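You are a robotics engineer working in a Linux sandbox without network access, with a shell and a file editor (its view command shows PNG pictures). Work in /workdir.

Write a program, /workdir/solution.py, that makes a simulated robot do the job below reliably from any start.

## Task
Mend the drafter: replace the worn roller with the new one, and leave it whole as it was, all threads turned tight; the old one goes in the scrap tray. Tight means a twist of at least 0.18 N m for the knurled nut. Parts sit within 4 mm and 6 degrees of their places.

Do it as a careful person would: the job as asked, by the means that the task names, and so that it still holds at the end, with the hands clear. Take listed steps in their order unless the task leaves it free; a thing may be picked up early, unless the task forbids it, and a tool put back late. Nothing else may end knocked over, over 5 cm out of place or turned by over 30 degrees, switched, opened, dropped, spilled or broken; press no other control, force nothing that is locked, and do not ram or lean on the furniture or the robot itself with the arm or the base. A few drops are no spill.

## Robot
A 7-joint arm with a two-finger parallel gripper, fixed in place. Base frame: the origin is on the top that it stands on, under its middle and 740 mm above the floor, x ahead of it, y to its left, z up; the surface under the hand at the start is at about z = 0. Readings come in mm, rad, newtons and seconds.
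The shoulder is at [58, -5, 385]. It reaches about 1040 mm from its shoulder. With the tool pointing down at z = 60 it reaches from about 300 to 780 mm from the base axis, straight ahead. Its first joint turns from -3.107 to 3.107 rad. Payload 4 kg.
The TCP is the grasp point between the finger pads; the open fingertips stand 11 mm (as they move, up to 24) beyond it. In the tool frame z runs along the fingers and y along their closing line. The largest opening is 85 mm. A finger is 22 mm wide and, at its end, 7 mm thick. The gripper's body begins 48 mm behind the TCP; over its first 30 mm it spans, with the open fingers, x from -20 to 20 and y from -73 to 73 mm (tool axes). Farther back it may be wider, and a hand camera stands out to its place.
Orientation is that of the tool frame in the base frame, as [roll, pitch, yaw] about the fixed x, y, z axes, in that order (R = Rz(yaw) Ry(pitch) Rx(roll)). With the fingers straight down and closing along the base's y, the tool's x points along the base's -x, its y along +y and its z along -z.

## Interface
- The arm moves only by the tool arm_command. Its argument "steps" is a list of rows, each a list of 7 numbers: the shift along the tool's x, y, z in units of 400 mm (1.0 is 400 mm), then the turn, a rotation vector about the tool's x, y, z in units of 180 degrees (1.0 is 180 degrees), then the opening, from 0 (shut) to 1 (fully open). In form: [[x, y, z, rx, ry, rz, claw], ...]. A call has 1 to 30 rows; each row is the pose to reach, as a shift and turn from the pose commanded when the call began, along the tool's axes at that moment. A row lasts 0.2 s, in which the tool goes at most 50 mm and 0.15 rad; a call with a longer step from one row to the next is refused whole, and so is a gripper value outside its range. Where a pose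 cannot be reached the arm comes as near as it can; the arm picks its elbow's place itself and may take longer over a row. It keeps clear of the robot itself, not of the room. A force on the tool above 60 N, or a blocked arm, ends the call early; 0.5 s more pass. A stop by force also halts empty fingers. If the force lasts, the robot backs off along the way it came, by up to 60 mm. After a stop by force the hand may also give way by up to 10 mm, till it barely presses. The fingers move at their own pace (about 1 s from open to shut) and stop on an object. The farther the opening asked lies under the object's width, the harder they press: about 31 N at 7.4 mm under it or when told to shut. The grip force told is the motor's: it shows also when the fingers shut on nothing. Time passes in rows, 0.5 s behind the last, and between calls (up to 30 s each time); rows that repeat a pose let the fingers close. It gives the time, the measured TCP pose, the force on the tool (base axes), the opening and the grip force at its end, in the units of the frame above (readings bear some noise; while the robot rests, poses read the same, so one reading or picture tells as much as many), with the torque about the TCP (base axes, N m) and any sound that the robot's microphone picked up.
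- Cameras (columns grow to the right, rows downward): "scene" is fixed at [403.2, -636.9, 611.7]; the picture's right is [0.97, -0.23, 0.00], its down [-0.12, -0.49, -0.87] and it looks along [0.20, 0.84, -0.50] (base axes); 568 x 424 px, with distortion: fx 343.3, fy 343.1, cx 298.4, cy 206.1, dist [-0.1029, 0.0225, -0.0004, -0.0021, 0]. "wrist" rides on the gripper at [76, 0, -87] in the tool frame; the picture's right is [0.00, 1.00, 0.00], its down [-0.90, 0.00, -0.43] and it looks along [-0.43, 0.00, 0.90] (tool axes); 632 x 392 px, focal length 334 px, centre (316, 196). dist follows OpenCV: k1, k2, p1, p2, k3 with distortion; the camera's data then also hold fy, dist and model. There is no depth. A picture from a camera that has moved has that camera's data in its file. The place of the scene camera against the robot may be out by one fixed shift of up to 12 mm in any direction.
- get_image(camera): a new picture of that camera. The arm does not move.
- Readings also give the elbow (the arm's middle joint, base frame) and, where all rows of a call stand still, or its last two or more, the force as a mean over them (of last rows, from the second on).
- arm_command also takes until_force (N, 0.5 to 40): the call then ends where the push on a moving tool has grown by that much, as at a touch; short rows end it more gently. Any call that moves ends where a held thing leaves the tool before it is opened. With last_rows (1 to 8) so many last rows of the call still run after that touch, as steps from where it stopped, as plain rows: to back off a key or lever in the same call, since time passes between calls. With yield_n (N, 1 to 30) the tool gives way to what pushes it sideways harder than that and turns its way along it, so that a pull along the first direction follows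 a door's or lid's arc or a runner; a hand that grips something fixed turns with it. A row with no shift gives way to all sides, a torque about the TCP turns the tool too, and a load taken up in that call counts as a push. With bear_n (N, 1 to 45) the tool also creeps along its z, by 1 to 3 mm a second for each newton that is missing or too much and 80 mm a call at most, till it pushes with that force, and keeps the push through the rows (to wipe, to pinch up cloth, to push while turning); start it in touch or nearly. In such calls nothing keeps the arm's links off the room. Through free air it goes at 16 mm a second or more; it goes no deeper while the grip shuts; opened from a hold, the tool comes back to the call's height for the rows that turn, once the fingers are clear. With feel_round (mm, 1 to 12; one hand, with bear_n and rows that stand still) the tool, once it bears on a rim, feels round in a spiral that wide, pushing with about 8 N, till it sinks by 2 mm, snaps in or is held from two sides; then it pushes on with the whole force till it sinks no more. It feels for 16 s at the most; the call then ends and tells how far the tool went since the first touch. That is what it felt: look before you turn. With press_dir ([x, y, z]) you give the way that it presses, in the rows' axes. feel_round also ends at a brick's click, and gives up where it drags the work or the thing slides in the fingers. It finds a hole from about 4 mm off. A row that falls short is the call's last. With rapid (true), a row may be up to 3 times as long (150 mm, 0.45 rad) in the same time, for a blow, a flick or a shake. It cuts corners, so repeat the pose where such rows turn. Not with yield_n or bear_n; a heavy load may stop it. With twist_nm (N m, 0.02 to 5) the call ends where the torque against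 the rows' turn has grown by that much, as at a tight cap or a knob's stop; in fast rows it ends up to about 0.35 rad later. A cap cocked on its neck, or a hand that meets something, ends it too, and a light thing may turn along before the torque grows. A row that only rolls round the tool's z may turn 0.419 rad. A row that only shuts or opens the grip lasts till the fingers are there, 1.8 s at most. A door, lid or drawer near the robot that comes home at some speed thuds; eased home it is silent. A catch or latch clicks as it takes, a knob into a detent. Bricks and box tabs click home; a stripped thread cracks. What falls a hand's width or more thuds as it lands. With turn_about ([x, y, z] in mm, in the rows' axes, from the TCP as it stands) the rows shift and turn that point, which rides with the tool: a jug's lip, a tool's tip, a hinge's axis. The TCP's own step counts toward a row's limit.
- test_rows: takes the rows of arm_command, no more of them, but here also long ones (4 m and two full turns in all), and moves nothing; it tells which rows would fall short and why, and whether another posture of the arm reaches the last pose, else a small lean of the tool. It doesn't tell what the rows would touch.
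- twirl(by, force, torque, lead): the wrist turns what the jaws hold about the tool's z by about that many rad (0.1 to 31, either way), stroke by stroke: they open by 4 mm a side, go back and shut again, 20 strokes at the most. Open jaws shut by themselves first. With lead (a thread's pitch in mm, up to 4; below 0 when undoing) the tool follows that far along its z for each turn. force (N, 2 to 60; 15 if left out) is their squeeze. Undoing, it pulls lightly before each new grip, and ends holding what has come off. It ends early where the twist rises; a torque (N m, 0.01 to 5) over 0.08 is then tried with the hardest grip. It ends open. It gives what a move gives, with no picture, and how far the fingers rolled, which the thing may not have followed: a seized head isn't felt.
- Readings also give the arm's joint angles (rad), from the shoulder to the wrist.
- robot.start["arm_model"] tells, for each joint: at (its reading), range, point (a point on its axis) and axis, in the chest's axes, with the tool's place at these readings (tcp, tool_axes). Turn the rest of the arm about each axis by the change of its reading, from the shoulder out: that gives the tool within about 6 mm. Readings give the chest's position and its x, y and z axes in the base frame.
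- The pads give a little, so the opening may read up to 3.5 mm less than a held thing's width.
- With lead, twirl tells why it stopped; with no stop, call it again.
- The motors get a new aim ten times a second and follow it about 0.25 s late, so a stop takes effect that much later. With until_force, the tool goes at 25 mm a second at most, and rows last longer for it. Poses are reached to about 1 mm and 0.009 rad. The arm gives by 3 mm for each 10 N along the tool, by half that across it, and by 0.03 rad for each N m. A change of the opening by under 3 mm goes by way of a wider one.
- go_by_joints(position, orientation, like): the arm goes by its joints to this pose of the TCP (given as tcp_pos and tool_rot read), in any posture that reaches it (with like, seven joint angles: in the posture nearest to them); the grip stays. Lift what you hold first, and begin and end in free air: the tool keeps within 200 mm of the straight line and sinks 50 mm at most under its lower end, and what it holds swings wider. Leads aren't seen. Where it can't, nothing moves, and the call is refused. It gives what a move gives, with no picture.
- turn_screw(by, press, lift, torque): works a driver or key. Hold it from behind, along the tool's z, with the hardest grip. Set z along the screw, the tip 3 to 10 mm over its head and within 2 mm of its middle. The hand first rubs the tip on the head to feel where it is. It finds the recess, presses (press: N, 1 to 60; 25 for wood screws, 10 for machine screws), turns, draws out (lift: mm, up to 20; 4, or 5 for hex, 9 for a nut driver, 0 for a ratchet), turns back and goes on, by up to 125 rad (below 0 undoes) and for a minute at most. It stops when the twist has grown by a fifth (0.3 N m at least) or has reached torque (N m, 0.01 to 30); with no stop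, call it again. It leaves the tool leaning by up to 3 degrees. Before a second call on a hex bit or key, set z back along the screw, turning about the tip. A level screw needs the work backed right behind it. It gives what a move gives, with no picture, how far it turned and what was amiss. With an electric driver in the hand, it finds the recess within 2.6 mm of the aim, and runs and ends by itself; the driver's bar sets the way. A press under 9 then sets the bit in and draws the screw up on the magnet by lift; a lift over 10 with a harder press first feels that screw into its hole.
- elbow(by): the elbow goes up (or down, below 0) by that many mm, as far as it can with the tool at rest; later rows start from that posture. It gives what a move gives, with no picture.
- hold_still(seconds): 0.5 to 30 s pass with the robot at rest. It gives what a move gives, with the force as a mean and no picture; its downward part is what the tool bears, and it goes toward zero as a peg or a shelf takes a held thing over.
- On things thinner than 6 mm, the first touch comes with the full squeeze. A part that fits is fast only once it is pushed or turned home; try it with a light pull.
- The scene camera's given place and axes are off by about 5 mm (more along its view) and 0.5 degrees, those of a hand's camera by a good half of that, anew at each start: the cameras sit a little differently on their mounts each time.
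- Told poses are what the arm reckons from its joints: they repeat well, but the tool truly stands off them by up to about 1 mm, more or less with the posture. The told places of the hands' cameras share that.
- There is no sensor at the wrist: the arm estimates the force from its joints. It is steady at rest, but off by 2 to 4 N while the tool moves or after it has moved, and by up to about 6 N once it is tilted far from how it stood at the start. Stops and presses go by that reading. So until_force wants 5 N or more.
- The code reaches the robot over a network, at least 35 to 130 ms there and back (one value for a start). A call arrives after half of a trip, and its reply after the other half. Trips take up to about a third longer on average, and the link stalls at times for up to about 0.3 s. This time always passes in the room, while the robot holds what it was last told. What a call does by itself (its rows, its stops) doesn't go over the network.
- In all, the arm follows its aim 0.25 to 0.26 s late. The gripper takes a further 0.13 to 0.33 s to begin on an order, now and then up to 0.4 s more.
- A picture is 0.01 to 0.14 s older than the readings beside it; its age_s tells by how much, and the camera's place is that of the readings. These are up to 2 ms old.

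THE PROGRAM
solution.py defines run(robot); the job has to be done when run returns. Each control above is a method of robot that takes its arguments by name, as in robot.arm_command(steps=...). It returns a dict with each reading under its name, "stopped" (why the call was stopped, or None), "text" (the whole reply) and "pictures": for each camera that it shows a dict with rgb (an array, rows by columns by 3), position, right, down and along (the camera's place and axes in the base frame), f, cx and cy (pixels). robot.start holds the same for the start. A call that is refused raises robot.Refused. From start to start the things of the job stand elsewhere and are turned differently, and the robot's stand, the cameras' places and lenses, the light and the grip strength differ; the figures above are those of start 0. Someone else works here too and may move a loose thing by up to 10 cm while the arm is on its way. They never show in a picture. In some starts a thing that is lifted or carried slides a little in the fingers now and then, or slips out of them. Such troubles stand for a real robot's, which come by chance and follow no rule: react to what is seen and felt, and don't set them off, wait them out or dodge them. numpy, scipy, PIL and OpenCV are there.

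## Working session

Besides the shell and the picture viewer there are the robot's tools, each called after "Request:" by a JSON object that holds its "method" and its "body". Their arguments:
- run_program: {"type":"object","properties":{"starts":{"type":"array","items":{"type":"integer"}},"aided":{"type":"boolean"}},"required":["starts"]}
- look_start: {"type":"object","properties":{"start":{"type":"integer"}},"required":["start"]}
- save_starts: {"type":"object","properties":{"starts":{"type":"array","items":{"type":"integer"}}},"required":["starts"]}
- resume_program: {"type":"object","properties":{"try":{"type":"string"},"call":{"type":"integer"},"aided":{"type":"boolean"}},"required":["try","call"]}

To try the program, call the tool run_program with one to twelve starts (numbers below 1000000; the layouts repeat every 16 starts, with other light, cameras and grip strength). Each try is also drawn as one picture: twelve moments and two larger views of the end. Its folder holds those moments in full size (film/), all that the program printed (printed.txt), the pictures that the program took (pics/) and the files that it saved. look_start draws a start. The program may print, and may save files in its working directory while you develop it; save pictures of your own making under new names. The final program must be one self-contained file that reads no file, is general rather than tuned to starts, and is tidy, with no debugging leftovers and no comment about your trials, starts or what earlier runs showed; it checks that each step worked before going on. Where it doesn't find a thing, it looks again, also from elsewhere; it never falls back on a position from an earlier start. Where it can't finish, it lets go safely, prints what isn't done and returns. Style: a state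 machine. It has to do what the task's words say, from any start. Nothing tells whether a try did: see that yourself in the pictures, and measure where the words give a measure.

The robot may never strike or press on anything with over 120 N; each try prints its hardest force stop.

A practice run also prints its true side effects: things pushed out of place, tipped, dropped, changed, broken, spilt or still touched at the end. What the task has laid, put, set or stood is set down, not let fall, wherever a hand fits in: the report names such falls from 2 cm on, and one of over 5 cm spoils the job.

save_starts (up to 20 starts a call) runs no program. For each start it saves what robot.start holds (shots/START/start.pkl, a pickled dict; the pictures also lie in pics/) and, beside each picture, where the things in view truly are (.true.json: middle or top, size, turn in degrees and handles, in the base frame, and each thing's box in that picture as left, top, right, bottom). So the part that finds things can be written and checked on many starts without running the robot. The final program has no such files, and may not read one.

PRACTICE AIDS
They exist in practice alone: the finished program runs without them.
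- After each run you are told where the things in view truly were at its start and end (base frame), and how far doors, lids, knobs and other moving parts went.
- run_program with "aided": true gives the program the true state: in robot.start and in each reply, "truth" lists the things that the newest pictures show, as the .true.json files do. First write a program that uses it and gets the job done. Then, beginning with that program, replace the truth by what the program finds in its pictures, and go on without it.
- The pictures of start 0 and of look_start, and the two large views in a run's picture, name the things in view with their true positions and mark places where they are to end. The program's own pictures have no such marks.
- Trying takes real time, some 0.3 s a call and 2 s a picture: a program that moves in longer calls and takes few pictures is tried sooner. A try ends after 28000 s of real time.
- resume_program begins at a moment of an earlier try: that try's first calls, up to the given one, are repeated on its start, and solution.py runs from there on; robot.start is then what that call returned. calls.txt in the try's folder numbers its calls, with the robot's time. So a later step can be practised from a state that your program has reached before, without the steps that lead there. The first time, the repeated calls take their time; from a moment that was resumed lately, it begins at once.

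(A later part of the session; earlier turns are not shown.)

```bash
cd /workdir && cat src/60_bench.py src/40_room.py src/35_search.py
```

```text
# ---------------------------------------------------------------- the workplace

Place = Enum("Place", "SEATED LOOSE PARKED SCRAPPED")


class Part:
    """A part of the drafter: its seat on the stand, and the pose T where it was last known."""

    def __init__(self, name, kind, seat, place=Place.SEATED):
        self.name, self.kind, self.seat, self.place = name, kind, seat, place
        self.T = self.spot = None
        self.tight = False


def hold_of(kind):
    """The tool's pose in the frame of a part that it grips."""
    return pose(kind.hold) @ DOWN


def lookout(place, roll):
    """A tool pose from which the hand's camera overlooks a place."""
    return tool_pose(at_radius(np.r_[place[:2], SURVEY_HEIGHT], np.clip(radius(place) - 60, 300, 600)), roll)


class Bench:
    """Knows where the stand, the tray and the parts are, finds them again and gets the hand there."""

    def __init__(self, robot, arm):
        self.robot, self.arm = robot, arm
        self.grey, self.mount = None, np.eye(4)
        self.stand = self.tray = self.room = None
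        self.parts, self.spurned = [], []
        self.held, self.grip = None, np.eye(4)

    # -- pictures

    def picture(self, camera):
        return self.robot.get_image(camera=camera)["pictures"][camera]

    def look(self):
        view = View(self.picture("wrist"), self.grey)
        view.camera = view.camera @ self.mount
        hand = [apply(self.arm.tool, solid) for solid in fingers(self.arm.width)]
        return view.without(hand, 3 if self.room else 12)

    def seated(self):
        return assembly([(part.kind, part.seat) for part in self.parts if part.place is Place.SEATED])

    def solids(self, parts):
        """The solids of these parts where they are now, in the base frame."""
        poses = [self.arm.tool @ self.grip if part is self.held else part.T for part in parts]
        return [apply(T, solid.points) for part, T in zip(parts, poses) if T is not None
                for solid in part.kind.model]

    def past_load(self, view):
        return view.without(self.solids([self.held] if self.held else []))

    # -- moving about

    def hits(self, T):
        """How many points of the hand and its load would run into something at this tool pose."""
        points = apply(inv(self.stand) @ T, HAND)
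        inside = np.zeros(len(points), bool)
        for solid in self.seated():
            inside |= ((points > solid.points.min(0) - 4) & (points < solid.points.max(0) + 4)).all(axis=1)
        load = [apply(self.grip, box(*np.outer(self.held.kind.size, SIDES)))] if self.held else []
        return inside.sum() + self.room.blocked(apply(T, np.vstack([HAND] + load))).sum()

    def effort(self, T):
        """How awkward a tool pose is to work in."""
        roll = roll_of(T)
        if abs(roll) > ROLL_LIMIT or not (in_reach(T) and in_reach(backed(T, 40))):
            return np.inf
        return (2 * self.hits(T) + 6 * tilt_of(T) + max(0.0, abs(roll) - 1.6)
                + 0.1 * abs(roll - self.arm.roll))

    @staticmethod
    def easiest(options, cost):
        costs = [cost(option) for option in options]
        if not costs or min(costs) == np.inf:
            raise Setback("the place is out of reach")
        return options[int(np.argmin(costs))]

    def travel(self, goal, height=CARRY_HEIGHT):
        """Brings the tool over the goal at this height, by a way that is clear."""
        goal = brought_in(raised(goal, height - goal[2, 3]))
        self.arm.rise_to(min(height, SAFE_HEIGHT))
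        if self.room:
            hits = [self.hits(T) for T in [self.arm.tool] + self.arm.path(goal)]
            if max(hits) > max(hits[0], hits[-1]):
                self.arm.rise_to(SAFE_HEIGHT)
                self.arm.move(brought_in(raised(goal, max(0.0, SAFE_HEIGHT - height))))
        self.arm.move(goal)

    def look_around(self, place):
        """Yields views of a place from high above, in three directions."""
        for roll in sorted((1.57, 0.0, -1.57), reverse=bool(self.arm.roll > 0)):
            self.travel(lookout(place, roll), SURVEY_HEIGHT)
            yield self.look()

    # -- finding things

    def matches(self, plan, views, model, height, heading):
        """Scores and poses where the model's colours show, leaving out the leaflet's pictures."""
        return [(score, T) for score, T in plan.search(views, model, height, heading)
                if score > 0.3 and not (self.room and self.room.blocked(T[None, :3, 3])[0])]

    def spot(self, views, model, height, spread, near, half):
        """The pose of the model's best match around the pose `near`; None if there is no good one."""
        best, found = 0.6, None
        for score, guess in self.matches(Plan(near[:3, 3], half), views, model, height, yaw_of(near)):
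            fit = Fit(views, model, guess, spread)
            if score + 0.5 * fit.quality > best:
                best, found = score + 0.5 * fit.quality, fit.T if fit.quality > 0.2 else guess
        return found

    def spot_stand(self, views, near, half=400):
        return self.spot(views, self.seated() if self.parts else WHOLE, 0.0, STANDING, near, half)

    def spot_tray(self, views, near, half=450):
        bars = self.solids([part for part in self.parts if part.kind is BAR])
        return self.spot([view.without(bars) for view in views], TRAY, 0.0, STANDING, near, half)

    def spot_part(self, part, views, near, half=450):
        kind = part.kind
        others = self.solids([other for other in self.parts if other is not part and other.kind is kind])
        return self.spot([view.without(others) for view in views], kind.model, kind.size[2] + 3, kind.lying, near, half)

    def likely_places(self, model, height, last):
        """Yields where to look for a thing: where it was, where the fixed camera shows it, all round."""
        heading = 0.0
        if last is not None:
            heading = yaw_of(last)
            yield last
        for _, T in self.matches(Plan(SHOULDER, 860, 4.0), [View(self.picture("scene"))], model, height, heading)[:2]:
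            yield T
        middle = azimuth((self.arm.tool if self.stand is None else self.stand)[:3, 3])
        for turn in (0.0, 0.7, -0.7):
            yield level(SHOULDER + 520 * unit(middle + turn), heading)

    def hunt(self, name, model, height, last, spot):
        """Looks from one place after another till spot(views, near) finds the thing."""
        for near in self.likely_places(model, height, last):
            for view in self.look_around(near[:3, 3]):
                T = spot([self.past_load(view)], near)
                if T is not None:
                    return T
        raise Setback(f"the {name} is nowhere to be seen")

    def find_part(self, part):
        self.arm.opening = FULL_OPENING
        part.T = self.hunt(part.name, part.kind.model, part.kind.size[2], part.T,
                           lambda views, near: self.spot_part(part, views, near))

    def find_tray(self):
        self.tray = self.hunt("tray", TRAY, 0.0, self.tray, self.spot_tray)

    def set_stand(self, T):
        self.stand = T
        for part in self.parts:
            if part.place is Place.SEATED:
                part.T = T @ part.seat

    def check_stand(self, view):
        """Updates the stand's pose from close by. If it is not there, finds it anew."""
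        fit = Fit([self.past_load(view)], self.seated(), self.stand, NUDGED)
        if fit.quality < 0.35:
            self.set_stand(self.hunt("drafter", self.seated(), 0.0, self.stand, self.spot_stand))
            raise Setback("the drafter was not where it had been")
        self.set_stand(fit.T)

    def check_grip(self, view):
        """Updates the held part's pose in the hand."""
        kind = self.held.kind
        if abs(self.arm.width - kind.width) > 3.5:
            raise Setback(f"the {self.held.name} is not between the fingers")
        fit = Fit([view], kind.model, self.arm.tool @ self.grip, kind.gripped, 24)
        if fit.quality > 0.4:
            self.grip = inv(self.arm.tool) @ fit.T

    def nut_height(self, nut, view):
        """How far a nut on its stud stands above its seat."""
        seat = self.stand @ nut.seat
        fit = Fit([view], NUT.model, raised(seat, 3), ON_STUD)
        if fit.quality < 0.3:
            nut.place = Place.LOOSE
            raise Setback("the nut is not to be seen on its stud")
        return fit.T[2, 3] - seat[2, 3]

    # -- the first look round

    def survey(self):
        """Finds the stand and its worn roller, calibrates the hand's camera and maps the bench."""
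        self.room, self.parts = None, []
        self.arm.rise_to(SURVEY_HEIGHT)
        self.arm.opening = FULL_OPENING
        stand = self.find_stand()
        wide = list(self.look_around(stand[:3, 3]))
        stand = Fit(wide, WHOLE, stand, STANDING, 12, MOUNT_ERROR).T
        self.parts = self.list_parts(wide, stand)
        close = []
        for roll in sorted((1.57, -1.57), reverse=bool(self.arm.roll > 0)):
            self.travel(tool_pose((stand @ self.parts[-2].seat)[:3, 3], roll), 145)
            close.append(self.look())
        fit = Fit(wide + close, self.seated(), stand, STANDING, 12, MOUNT_ERROR)
        if fit.quality < 0.5:
            raise Setback("the views of the drafter don't agree")
        self.mount = self.mount @ fit.mount
        for view in wide:
            view.camera = view.camera @ fit.mount
        self.set_stand(fit.T)
        self.room = Room(wide, self.stand)
        return wide

    def find_stand(self):
        for near in self.likely_places(WHOLE, 0.0, None):
            self.arm.unfold(lookout(near[:3, 3], 1.57))
            view = self.look()
            stand = self.spot_stand([view], near)
            if stand is not None:
                self.grey = view.grey
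                return level((*stand[:2, 3], 0), yaw_of(stand))
        raise Setback("the drafter is nowhere to be seen")

    @staticmethod
    def list_parts(views, stand):
        """The rollers, the weighting arm and the nuts; the roller that is not teal is the worn one."""
        teal = [np.mean([sample(view.likeness("teal"), view.project(apply(stand @ seat, COT_TOPS))) for view in views])
                for seat in ROLLER_SEATS]
        if min(teal) > 0.5 * np.median(teal):
            raise Setback("no roller looks worn")
        rollers = [Part("worn roller", WORN_ROLLER, seat) if share == min(teal) else Part("roller", NEW_ROLLER, seat)
                   for share, seat in zip(teal, ROLLER_SEATS)]
        seats = sorted(NUT_SEATS, key=lambda seat: radius((stand @ seat)[:3, 3]))
        return rollers + [Part("weighting arm", BAR, BAR_SEAT), Part("near nut", NUT, seats[0]),
                          Part("far nut", NUT, seats[1])]

    def parking(self, part):
        """A bare place on the bench near the part's seat, with room for the hand."""
        length, width, height = part.kind.size
        others = [other for other in self.parts if other is not part]
        taken = self.solids(others) + self.spurned + [apply(self.stand, FRAME[0].points)]
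        taken += [apply(other.spot, other.kind.model[0].points) for other in others if other.spot is not None]
        clearance, plan = self.room.clearance(taken), self.room.plan
        places = plan.xy[::4, ::4].reshape(-1, 2)
        places = places[np.abs(radius(places.T) - 485) < 195]
        away = np.linalg.norm(places - (self.stand @ part.seat)[:2, 3], axis=1)
        options = []
        for yaw in np.arange(0, np.pi, np.pi / 18 if length > width else np.pi):
            spine = places[:, None] + np.outer(np.linspace(-1, 1, 13) * (length - width), unit(yaw)[:2])
            margin = sample(clearance, (spine - plan.xy[0, 0]) / plan.cell).min(axis=1) - width
            costs = 0.2 * np.maximum(0, 40 - margin) + 0.01 * away
            options += [(costs[k], level((*places[k], height), yaw)) for k in np.argsort(costs)[:40] if margin[k] > 10]
        options = sorted(options, key=lambda option: option[0])[:80]
        twins = [twin @ hold_of(part.kind) for twin in part.kind.twins[::len(part.kind.twins) // 4 or 1]]
        return self.easiest(options, lambda option: option[0] + min(self.effort(option[1] @ T) for T in twins))[1]


class Room:
    """Where the bench top is bare and where tall things stand, from views around the stand."""

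    def __init__(self, views, stand):
        ring = apply(stand, [(145 * np.cos(a), 110 * np.sin(a), 0) for a in np.arange(0, 6.28, 0.1)])
        bare = {view: self.bare_top(view, ring) for view in views}
        self.tall = {view: self.tall_things(view, bare[view]) for view in views}
        self.plan = Plan(stand[:3, 3], 450)
        self.bare = (self.plan.layer(views, bare.get, 0.0) > 0.6).astype(np.uint8)

    @staticmethod
    def bare_top(view, ring):
        """The even grey areas that reach up to a ring of points around the stand."""
        light = cv2.GaussianBlur(view.light, (0, 0), 1.0)
        slope = np.hypot(cv2.Sobel(light, -1, 1, 0), cv2.Sobel(light, -1, 0, 1)) / 8
        grey = (np.abs(cv2.blur(view.hue, (5, 5))) < (0.10, 0.11)).all(axis=2) & (view.clear > 0)
        even = grey & (slope < 0.03) & (light > np.median(light[grey]) - 0.6)
        _, areas = cv2.connectedComponents(cv2.erode(even.astype(np.uint8), patch(3)), connectivity=4)
        uv = np.round(view.project(ring)).astype(int)
        uv = uv[((uv >= 0) & (uv < view.size)).all(axis=1)]
        labels, hits = np.unique(areas[uv[:, 1], uv[:, 0]], return_counts=True)
        return cv2.dilate(np.isin(areas, labels[(labels > 0) & (hits >= 3)]).astype(np.float32), patch(5))

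    @staticmethod
    def tall_things(view, bare):
        """The pale areas that are not bench: paper, walls and the arm itself."""
        grey = (np.abs(cv2.blur(view.hue, (5, 5))) < 0.16).all(axis=2) & (view.clear > 0)
        pale = grey & (bare == 0) & (view.light > np.median(view.light[grey]))
        pale = cv2.morphologyEx(pale.astype(np.uint8), cv2.MORPH_OPEN, patch(7))
        pale = cv2.morphologyEx(pale, cv2.MORPH_CLOSE, patch(21))
        for shape in cv2.findContours(pale, cv2.RETR_EXTERNAL, cv2.CHAIN_APPROX_SIMPLE)[0]:
            cv2.fillConvexPoly(pale, cv2.convexHull(shape), int(cv2.contourArea(shape) > 1500))
        return pale

    def blocked(self, points):
        """Which points may lie in a tall thing: no view sees past them or the ground below."""
        both = np.vstack([points, points * (1, 1, 0)])
        seen = free = np.zeros(len(both), bool)
        for view, tall in self.tall.items():
            uv = view.project(both)
            here = sample(view.clear, uv) > 0
            seen, free = seen | here, free | (here & (sample(tall, uv) == 0))
        return seen[len(points):] & ~free.reshape(2, -1).any(axis=0) & (points[:, 2] < TALLEST)

    def clearance(self, taken):
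        """For each cell of the plan, the distance to what is not bare or is taken by these solids."""
        bare = self.bare.copy()
        for points in taken:
            corners = np.round((points[:, :2] - self.plan.xy[0, 0]) / self.plan.cell).astype(np.int32)
            cv2.fillConvexPoly(bare, cv2.convexHull(corners), 0)
        return cv2.distanceTransform(np.pad(bare, 1), cv2.DIST_L2, 3)[1:-1, 1:-1] * self.plan.cell


# ---------------------------------------------------------------- searching the bench

class Plan:
    """A square grid on which views are laid together as if seen from straight above."""

    def __init__(self, centre, half, cell=3.0):
        steps = np.arange(-half, half + cell, cell)
        self.cell = cell
        self.xy = np.dstack(np.meshgrid(centre[0] + steps, centre[1] + steps))

    def layer(self, views, image_of, height):
        """The mean of the views' images on a level plane; 0 where none of them sees it."""
        points = np.dstack([self.xy, np.full(self.xy.shape[:2], height)]).reshape(-1, 3)
        total = count = 0
        for view in views:
            uv = view.project(points).reshape(self.xy.shape)
            seen = sample(view.clear, uv).astype(np.float32)
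            total, count = total + seen * sample(image_of(view), uv), count + seen
        return total / np.maximum(count, 1)

    def stencil(self, solids, yaw):
        """A filter that answers 1 to a colour that fills these solids and ends around them."""
        half = int((max(np.hypot(*solid.points[:, :2].T).max() for solid in solids) + 20) / self.cell)
        inside = np.zeros((2 * half + 1,) * 2, np.uint8)
        for solid in solids:
            corners = apply(level((0, 0, 0), yaw), solid.points)[:, :2] / self.cell + half
            cv2.fillConvexPoly(inside, cv2.convexHull(np.round(corners).astype(np.int32)), 1)
        away = cv2.distanceTransform(1 - inside, cv2.DIST_L2, 3) * self.cell
        around = (away > 6) & (away < 18)
        return (inside / inside.sum() - around / around.sum()).astype(np.float32)

    def search(self, views, model, height, heading, count=5):
        """The level poses, within a quarter turn of a heading, where the model's colours match best."""
        layers = []
        for colour in sorted({solid.colour for solid in model} & set(HUES)):
            solids = [solid for solid in model if solid.colour == colour and not solid.hollow]
            middle = height + np.mean([solid.points[:, 2].mean() for solid in solids])
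            layers.append((self.layer(views, lambda view: view.likeness(colour), middle), solids))
        yaws = heading + np.arange(-18, 18) * np.pi / 36
        scores = np.array([np.mean([cv2.filter2D(image, -1, self.stencil(solids, yaw),
                                                 borderType=cv2.BORDER_CONSTANT)
                                    for image, solids in layers], axis=0) for yaw in yaws])
        best, found = scores.max(axis=0), []
        for _ in range(count):
            cell = np.unravel_index(np.argmax(best), best.shape)
            yaw = yaws[np.argmax(scores[:, cell[0], cell[1]])]
            found.append((best[cell], level((*self.xy[cell], height), yaw)))
            best[np.linalg.norm(self.xy - self.xy[cell], axis=2) < 30] = -1
        return found
```

```bash
cd /workdir && cat src/30_view.py dev/tail.py dev/build.py dev/lib.py dev/data.py dev/mont.py dev/ed.py
```

```text
# ---------------------------------------------------------------- pictures

# Hue of each material against the bench top: (log red/green, log blue/green), tolerance.
HUES = {
    "teal": ((-0.75, 0.04), (0.45, 0.35)),
    "orange": ((0.75, -0.17), (0.38, 0.26)),
    "red": ((0.90, 0.00), (0.38, 0.22)),
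    "gold": ((0.20, -0.75), (0.26, 0.48)),
    "brown": ((0.42, -0.38), (0.20, 0.28)),
}
# Mix of red, green and blue that drops most at the rim of each material.
CONTRASTS = {
    "teal": (-1.0, 0.5, 0.5),
    "orange": (1.0, -1.0, 0.0),
    "red": (1.0, -1.0, 0.0),
    "gold": (0.0, 1.0, -1.0),
    "brown": (0.3, 0.7, -1.0),
    "dark": (-0.6, 0.0, -0.2),
}


def bench_colour(rgb):
    """The commonest greyish colour of a picture, which is that of the bench top."""
    pixels = cv2.blur(rgb, (5, 5))[::4, ::4].reshape(-1, 3).astype(float) + 4
    hue = np.log(pixels[:, [0, 2]] / pixels[:, [1]])
    keep = (pixels[:, 1] > 65) & (pixels.max(1) < 235) & (np.abs(hue - (0.02, -0.11)) < 0.16).all(1)
    if keep.sum() < 100:
        return np.array([122.0, 120.0, 108.0])
    for reach in (0.08, 0.05, 0.04):
        near = keep & (np.abs(hue - np.median(hue[keep], axis=0)) < reach).all(1)
        keep = near if near.sum() > 50 else keep
    return np.median(pixels[keep], axis=0)


def camera_pose(picture):
    T = pose(picture["position"])
    axes = np.array([picture["right"], picture["down"], picture["along"]], float).T
    T[:3, :3] = Rotation.from_matrix(axes).as_matrix()
    return T


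class View:
    """One picture, white-balanced on the bench top, with its camera."""

    def __init__(self, picture, grey=None):
        rgb = picture["rgb"]
        self.grey = grey = bench_colour(rgb) if grey is None else grey
        self.rgb = (rgb.astype(np.float32) + 4) * (grey.mean() / grey).astype(np.float32)
        self.size = np.array(rgb.shape[1::-1])
        self.camera = camera_pose(picture)
        self.focal = np.array([picture["f"], picture.get("fy") or picture["f"]])
        self.centre = np.array([picture["cx"], picture["cy"]])
        self.dist = picture.get("dist")
        self.clear = np.ones(rgb.shape[:2], np.uint8)
        log = np.log(cv2.GaussianBlur(self.rgb, (0, 0), 0.8))
        self.hue = log[..., [0, 2]] - log[..., [1]]
        self.light = log.mean(axis=2)
        self.maps = {}

    def pixels(self, local):
        """Pixels of points given in the camera's frame."""
        xy = local[:, :2] / np.maximum(local[:, 2:], 5.0)
        if self.dist is not None:
            r2 = np.minimum((xy ** 2).sum(1, keepdims=True), 2.0)
            xy = xy * (1 + self.dist[0] * r2 + self.dist[1] * r2 ** 2)
        return xy * self.focal + self.centre

    def project(self, points):
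        return self.pixels(apply(inv(self.camera), points))

    def without(self, solids, margin=3):
        """The same view, in which what these solids (base frame) cover is not to be trusted."""
        cover = np.zeros_like(self.clear)
        for solid in solids:
            cv2.fillConvexPoly(cover, cv2.convexHull(np.round(self.project(solid)).astype(np.int32)), 1)
        view = copy.copy(self)
        view.clear = self.clear & (1 - cv2.dilate(cover, patch(2 * margin + 1)))
        return view

    def likeness(self, colour):
        """From 0 to 1, how much each pixel has the material's hue."""
        if colour not in self.maps:
            middle, tolerance = np.array(HUES[colour], np.float32)
            off = np.linalg.norm((self.hue - middle) / tolerance, axis=2)
            self.maps[colour] = np.clip(2.5 * (1.2 - off), 0, 1)
        return self.maps[colour]

    def contrast(self, colour):
        key = colour, "contrast"
        if key not in self.maps:
            mix = self.rgb @ np.array(CONTRASTS[colour], np.float32)
            self.maps[key] = cv2.GaussianBlur(mix, (0, 0), 0.8)
        return self.maps[key]


def patch(size):
    return np.ones((size, size), np.uint8)


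def sample(image, uv):
    uv = np.asarray(uv, np.float32)
    grid = uv if uv.ndim == 3 else uv[:, None]
    values = cv2.remap(image, grid[..., 0], grid[..., 1], cv2.INTER_LINEAR)
    return values if uv.ndim == 3 else values[:, 0]


# ---------------------------------------------------------------- fitting a model to pictures

def outline(view, T, model):
    """Points on the visible outline of each solid: (colour, model points, outward normals)."""
    clear = view.clear.copy()
    for solid in reversed(model):
        uv = view.project(apply(T, solid.points))
        ring = cv2.convexHull(uv.astype(np.float32), returnPoints=False)[:, 0]
        if solid.colour and len(ring) > 2:
            ring = np.append(ring, ring[0])
            sides = np.diff(uv[ring], axis=0)
            arc = np.r_[0, np.cumsum(np.linalg.norm(sides, axis=1) + 1e-9)]
            at = np.arange(1.0, arc[-1], np.clip(arc[-1] / 80, 2.0, 8.0))[:2000]
            k = np.searchsorted(arc, at) - 1
            share = ((at - arc[k]) / (arc[k + 1] - arc[k]))[:, None]
            points = solid.points[ring[k]] * (1 - share) + solid.points[ring[k + 1]] * share
            normals = sides[k, ::-1] * (1, -1) / (arc[k + 1] - arc[k])[:, None]
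            if len(at):
                here = view.project(apply(T, points))
                seen = (sample(clear, here) > 0) & (here > 3).all(1) & (here < view.size - 4).all(1)
                seen &= (points - solid.points.mean(0)) @ T[2, :3] > solid.above
                if seen.any():
                    yield solid.colour, points[seen], normals[seen] * (-1 if solid.hollow else 1)
        if not solid.hollow:
            hull = cv2.convexHull(np.round(uv).astype(np.int32))
            cv2.fillConvexPoly(clear, hull, 0)
            cv2.polylines(clear, [hull], True, 0, 5)


def find_rim(view, colour, uv, normals, reach):
    """How far along each normal the material ends (px), and whether it clearly does."""
    steps = np.arange(-reach - 1.5, reach + 1.6, 0.5)
    by_hue = reach > 4 and colour in HUES
    image = view.likeness(colour) if by_hue else view.contrast(colour)
    rays = uv[:, None] + steps[None, :, None] * normals[:, None]
    profile = sample(image, np.clip(rays, 0, view.size - 1))
    drop = profile[:, :-4] - profile[:, 4:]
    steps = steps[2:-2]
    best = np.argmax(drop * (1 - 0.4 * np.abs(steps) / reach), axis=1)
    rows = np.arange(len(uv))
    for _ in range(2):
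        best = np.clip(best, 1, len(steps) - 2)
        best += np.argmax([drop[rows, best + d] for d in (-1, 0, 1)], axis=0) - 1
    inner = np.clip(best, 1, len(steps) - 2)
    before, peak, after = (drop[rows, inner + d] for d in (-1, 0, 1))
    offset = steps[inner] + 0.25 * (before - after) / np.minimum(before - 2 * peak + after, -1e-6)
    return offset, (best == inner) & (peak > (0.25 if by_hue else 6.0))


class Fit:
    """The pose T at which a model's outline lies best on the rims in some views.

    spread tells how far T may lie from the guess, as shifts (mm) and turns (rad) in its own
    axes. With mount_spread, the camera's error on its mount is found as well. quality is the
    share of the visible outline that lies on a rim.
    """

    def __init__(self, views, model, guess, spread, reach=12, mount_spread=(FIXED,) * 6):
        scale = np.r_[spread, mount_spread].astype(float)
        x = np.zeros(12)
        self.quality = 0.0
        for r in [r for r in (24, 24, 12, 12, 6, 6) if r <= reach] + [3, 3, 2, 2]:
            self.T, self.mount = guess @ pose(x[:3], x[3:6]), pose(x[6:9], x[9:])
            slopes, offsets, total = self.measure(views, model, r)
            if len(offsets) < 12:
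                self.quality = 0.0
                return
            slopes, step = slopes * scale, np.zeros(12)
            for cut in (r, r / 2, r / 3, r / 4):
                weight = 1 / (1 + ((offsets - slopes @ step) / cut) ** 2) ** 2 / max(1.0, r / 3) ** 2
                weighted = slopes.T * weight
                step = np.linalg.solve(weighted @ slopes + np.eye(12), weighted @ offsets - x / scale)
            x += step * scale
            self.quality = np.sum(np.abs(offsets - slopes @ step) < 1.0) / total
        self.T, self.mount = guess @ pose(x[:3], x[3:6]), pose(x[6:9], x[9:])

    def measure(self, views, model, reach):
        slopes, offsets, total = [np.zeros((0, 12))], [np.zeros(0)], 0
        for view in views:
            to_camera = inv(view.camera @ self.mount) @ self.T
            for colour, points, normals in outline(view, view.camera @ to_camera, model):
                local = apply(to_camera, points)
                offset, good = find_rim(view, colour, view.pixels(local), normals, reach)
                slope = normals * view.focal / local[:, 2:]
                slope = np.c_[slope, -(slope * local[:, :2]).sum(1) / local[:, 2]]
                own = slope @ to_camera[:3, :3]
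                slopes.append(np.c_[own, np.cross(points, own), -slope, -np.cross(local, slope)][good])
                offsets.append(offset[good])
                total += len(points)
        return np.vstack(slopes), np.concatenate(offsets), total



# ======================= development logging =======================
import pickle, traceback, builtins, time as _time
_LOG = []
def _w(*a):
    with open('dbg.txt', 'a') as f: builtins.print(*a, file=f)
def print(*a):
    builtins.print(*a); _w('PRINT', *a)
def _P(T):
    if T is None: return 'None'
    r = Rotation.from_matrix(T[:3, :3]).as_euler('xyz', degrees=True)
    return '(%.1f %.1f %.1f | %.1f %.1f %.1f)' % (*T[:3, 3], *r)
class _Proxy:
    def __init__(s, r): s._r = r; s.start = r.start; s.Refused = r.Refused; s.last = r.start; s.n = 0; s.job = None
    def __getattr__(s, name):
        def f(**k):
            o = getattr(s._r, name)(**k); s.n += 1
            if name == 'get_image':
                pic = o['pictures'][k['camera']]; b = s.job.bench
                _LOG.append(dict(n=s.n, cam=k['camera'], pic={a: v for a, v in pic.items() if a != 'rgb'}, truth=o.get('truth'),
                    state={a: v for a, v in s.last.items() if a not in ('pictures', 'truth')}, grey=b.grey, mount=b.mount, stand=b.stand, grip=b.grip, held=b.held and b.held.name,
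                    parts=[(p.name, p.place.name, p.T, p.seat) for p in b.parts]))
                t = ''
                if o.get('truth') and b.held:
                    L = [x for x in o['truth'] if 'centre' in x and x['name'] != 'drafter stand']
                    x = min(L, key=lambda x: np.linalg.norm(np.array(x['centre']) - (s.job.arm.tool @ b.grip)[:3, 3])) if L else None
                    if x: t = 'true in hand %s %s tilt %s' % (x['name'], apply(inv(s.job.arm.tool), x['centre']).round(1), x.get('tilt'))
                _w(s.n, 'pic', k['camera'], t)
            else:
                s.last = o
                T = pose(o['tcp_pos']); T[:3, :3] = Rotation.from_euler('xyz', o['tool_rot']).as_matrix()
                _w(s.n, name[:5], 't%.0f' % o['t'], 'n%d' % len(k.get('steps', [])), 'uf' * ('until_force' in k), o['tcp_pos'], 'roll %.2f tilt %.3f' % (roll_of(T), tilt_of(T)), 'F', o['wrist_force'], 'M', o['moment'][2], 'w', o['grip_width'], o['grip_force'],
                   o.get('fingers rolled', ''), (o['stopped'] or '')[:110], [l for l in o['text'].split('\n') if 'sound' in l.lower() or 'heard' in l.lower()] or '')
            return o
        return f
def _wrap(cls, name, after):
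    old = getattr(cls, name)
    def new(self, *a, **k):
        r = old(self, *a, **k); after(self, r, *a); return r
    setattr(cls, name, new)
_Fit = Fit
class Fit(_Fit):
    def __init__(s, views, model, guess, *a):
        super().__init__(views, model, guess, *a)
        _w('    fit', len(views), 'v', sorted({x.colour for x in model if x.colour}), 'q%.2f' % s.quality, _P(s.T), 'd', _P(inv(guess) @ s.T), _P(s.mount) if len(a) > 2 else '')
_wrap(Bench, 'matches', lambda s, r, *a: _w('    matches', ['%.2f@%.0f,%.0f' % (c, *T[:2, 3]) for c, T in r]))
_wrap(Bench, 'check_grip', lambda s, r, *a: _w('    grip', _P(s.grip @ DOWN)))
_wrap(Bench, 'parking', lambda s, r, p: _w('    parking', p.name, _P(r)))
_wrap(Bench, 'nut_height', lambda s, r, *a: _w('    nut height %.1f' % r))
_wrap(Hand, 'lower', lambda s, r, t: _w('    lower gap', r, 'off', _P(inv(t) @ s.arm.tool @ s.bench.grip)))
def _step(s, r):
    _w('=====', r[0].name, r[1] and r[1].name, 'call', s.arm.robot.n)
    with open('log.pkl', 'wb') as f: pickle.dump(_LOG, f)
    with open('state_%03d.pkl' % s.arm.robot.n, 'wb') as f: pickle.dump(_freeze(s), f)
def _freeze(j):
    b = j.bench
    room = b.room and dict(bare=b.room.bare, xy=b.room.plan.xy, tall=[({k: x for k, x in v.__dict__.items() if k in ('camera', 'focal', 'centre', 'dist', 'clear', 'size')}, t) for v, t in b.room.tall.items()])
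    return dict(b={k: getattr(b, k) for k in ('grey', 'mount', 'stand', 'tray', 'spurned', 'grip')}, room=room, opening=j.arm.opening, held=b.held and b.held.name,
                parts=[(p.name, p.seat, p.place.name, p.T, p.spot, p.tight) for p in b.parts])
def _thaw(j, d):
    b = j.bench; b.__dict__.update(d['b']); j.arm.opening = d['opening']
    for name, seat, place, T, spot, tight in d['parts']:
        kind = NUT if 'nut' in name else BAR if 'arm' in name else WORN_ROLLER if 'worn' in name else NEW_ROLLER
        p = Part(name, kind, seat, Place[place]); p.T, p.spot, p.tight = T, spot, tight; b.parts.append(p)
        if name == d['held']: b.held = p
    by = {p.name: p for p in b.parts}
    j.worn, j.new, j.bar, j.nuts = by['worn roller'], by['new roller'], by['weighting arm'], [by['near nut'], by['far nut']]
    b.room = Room.__new__(Room); b.room.bare = d['room']['bare']; b.room.plan = Plan((0, 0), 10); b.room.plan.xy = d['room']['xy']; b.room.tall = {}
    for vd, t in d['room']['tall']:
        v = View.__new__(View); v.__dict__.update(vd); b.room.tall[v] = t
_wrap(Job, 'next_step', _step)
def run(robot):
    p = _Proxy(robot); p.job = Job(p)
    if _RESUME:
        import base64, zlib
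        _thaw(p.job, pickle.loads(zlib.decompress(base64.b64decode(_RESUME)))); p.n = _N0
    try: p.job.run()
    except Exception:
        _w(traceback.format_exc()); builtins.print(traceback.format_exc()[-600:])
    with open('log.pkl', 'wb') as f: pickle.dump(_LOG, f)
import sys,glob,base64,zlib
s=''.join(open(f).read() for f in sorted(glob.glob('/workdir/src/*.py')))
if 'clean' not in sys.argv:
    s+=open('/workdir/dev/tail.py').read()
    st=[a for a in sys.argv if a.endswith('.pkl')]
    s+='_RESUME = %r\n_N0 = %d\n'%((base64.b64encode(zlib.compress(open(st[0],'rb').read())).decode(),int(st[0][-7:-4])) if st else (None,0))
    for a in sys.argv[1:]:
        if a.endswith('.py'): s+=open(a).read()
open('/workdir/solution.py','w').write(s); compile(s,'solution.py','exec'); print(len(s.split('\n')),'lines')
import sys,glob,time; sys.path.insert(0,'/workdir/dev')
from data import *
for _f in sorted(glob.glob('/workdir/src/*.py')): exec(compile(open(_f).read(),_f,'exec'))
np.set_printoptions(precision=2,suppress=True,linewidth=170)
def tool(st):
    T=pose(st['tcp_pos']); T[:3,:3]=Rotation.from_euler('xyz',st['tool_rot']).as_matrix(); return T
def fingers_(w):
    tip=24.2-13.2*(w/85)**2.7; out=[]
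    for s in (-1,1):
        out+=[box((-11,11),(s*w/2,s*(w/2+8)),(tip-38,tip)), np.vstack([box((-18,18),(s*(w/2),s*(w/2+18)),(tip-32,tip-45)),box((-20,20),(s*10,s*73),(-48,-60))])]
    return out
def mk(e,grey=None,mount=None):
    v=View(e['pic'],grey); T=tool(e['state'])
    if mount is not None: v.camera=v.camera@mount
    if e['pic'].get('dist') is None: v=v.without([apply(T,f) for f in fingers(e['state']['grip_width'])])
    return v
def draw(v,T,m,z=1,im=None):
    if im is None: im=cv2.resize(np.clip(v.rgb,0,255).astype(np.uint8),None,fx=z,fy=z,interpolation=cv2.INTER_CUBIC)
    for col,pts,n in outline(v,T,m):
        uv=v.project(apply(T,pts)); off,g=find_rim(v,col,uv,n,2)
        for q,o,gg in zip(uv,off,g): cv2.circle(im,tuple(np.round((q+.5)*z-.5).astype(int)),1 if z>1 else 0,(255,255,255) if gg and abs(o)<1 else (255,0,255),-1)
    return im
def ypi(a): return (a+90)%180-90
import pickle,glob,numpy as np,cv2
def load(run): return pickle.load(open((glob.glob(f'/workdir/runs/{run}log.pkl')+glob.glob(f'/workdir/runs/{run}*/log.pkl'))[0],'rb'))
def save(name,rgb): cv2.imwrite('/workdir/pics/'+name,np.ascontiguousarray(rgb[:,:,::-1]))
def grid(ims,cols):
    h=max(i.shape[0] for i in ims); w=max(i.shape[1] for i in ims)
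    M=np.zeros((h*((len(ims)+cols-1)//cols),w*cols,3),np.uint8)
    for k,i in enumerate(ims):
        if i.ndim==2: i=np.dstack([i]*3)
        M[k//cols*h:k//cols*h+i.shape[0],k%cols*w:k%cols*w+i.shape[1]]=i
    return M
import json
def shot(i):
    s=pickle.load(open(f'/workdir/shots/{i}/start.pkl','rb')); T={}
    for c in ['scene','wrist']:
        for t in json.load(open(f'/workdir/shots/{i}/pics/000_{c}.true.json'))['things']:
            T[(t['name'],tuple(t.get('centre',t.get('top'))))]=t
    return s,list(T.values())
def thing(T,name,loose=False):
    for t in T:
        if t['name']==name and (not loose or t['centre'][2]<50): return t
import sys,glob
from PIL import Image
def mont(files,out,cols=3,scale=1):
    ims=[Image.open(f).convert('RGB') for f in files]
    ims=[i.resize((int(i.size[0]*scale),int(i.size[1]*scale)),Image.BICUBIC) for i in ims]
    w=max(i.size[0] for i in ims);h=max(i.size[1] for i in ims)
    M=Image.new('RGB',(w*cols,h*((len(ims)+cols-1)//cols)))
    for k,i in enumerate(ims): M.paste(i,((k%cols)*w,(k//cols)*h))
    M.save(out)
if __name__=='__main__':
    mont(sys.argv[4:],sys.argv[1],int(sys.argv[2]),float(sys.argv[3]))
def sub(f,*pairs):
    f='/workdir/src/'+f if not f.startswith('/') else f
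    s=open(f).read()
    for a,b in zip(pairs[::2],pairs[1::2]):
        assert s.count(a)>=1,(f,a)
        s=s.replace(a,b)
    open(f,'w').write(s)
def between(f,a,b,new):
    f='/workdir/src/'+f; s=open(f).read(); i=s.index(a); j=s.index(b,i) if b else len(s); open(f,'w').write(s[:i]+new+s[j:])
```

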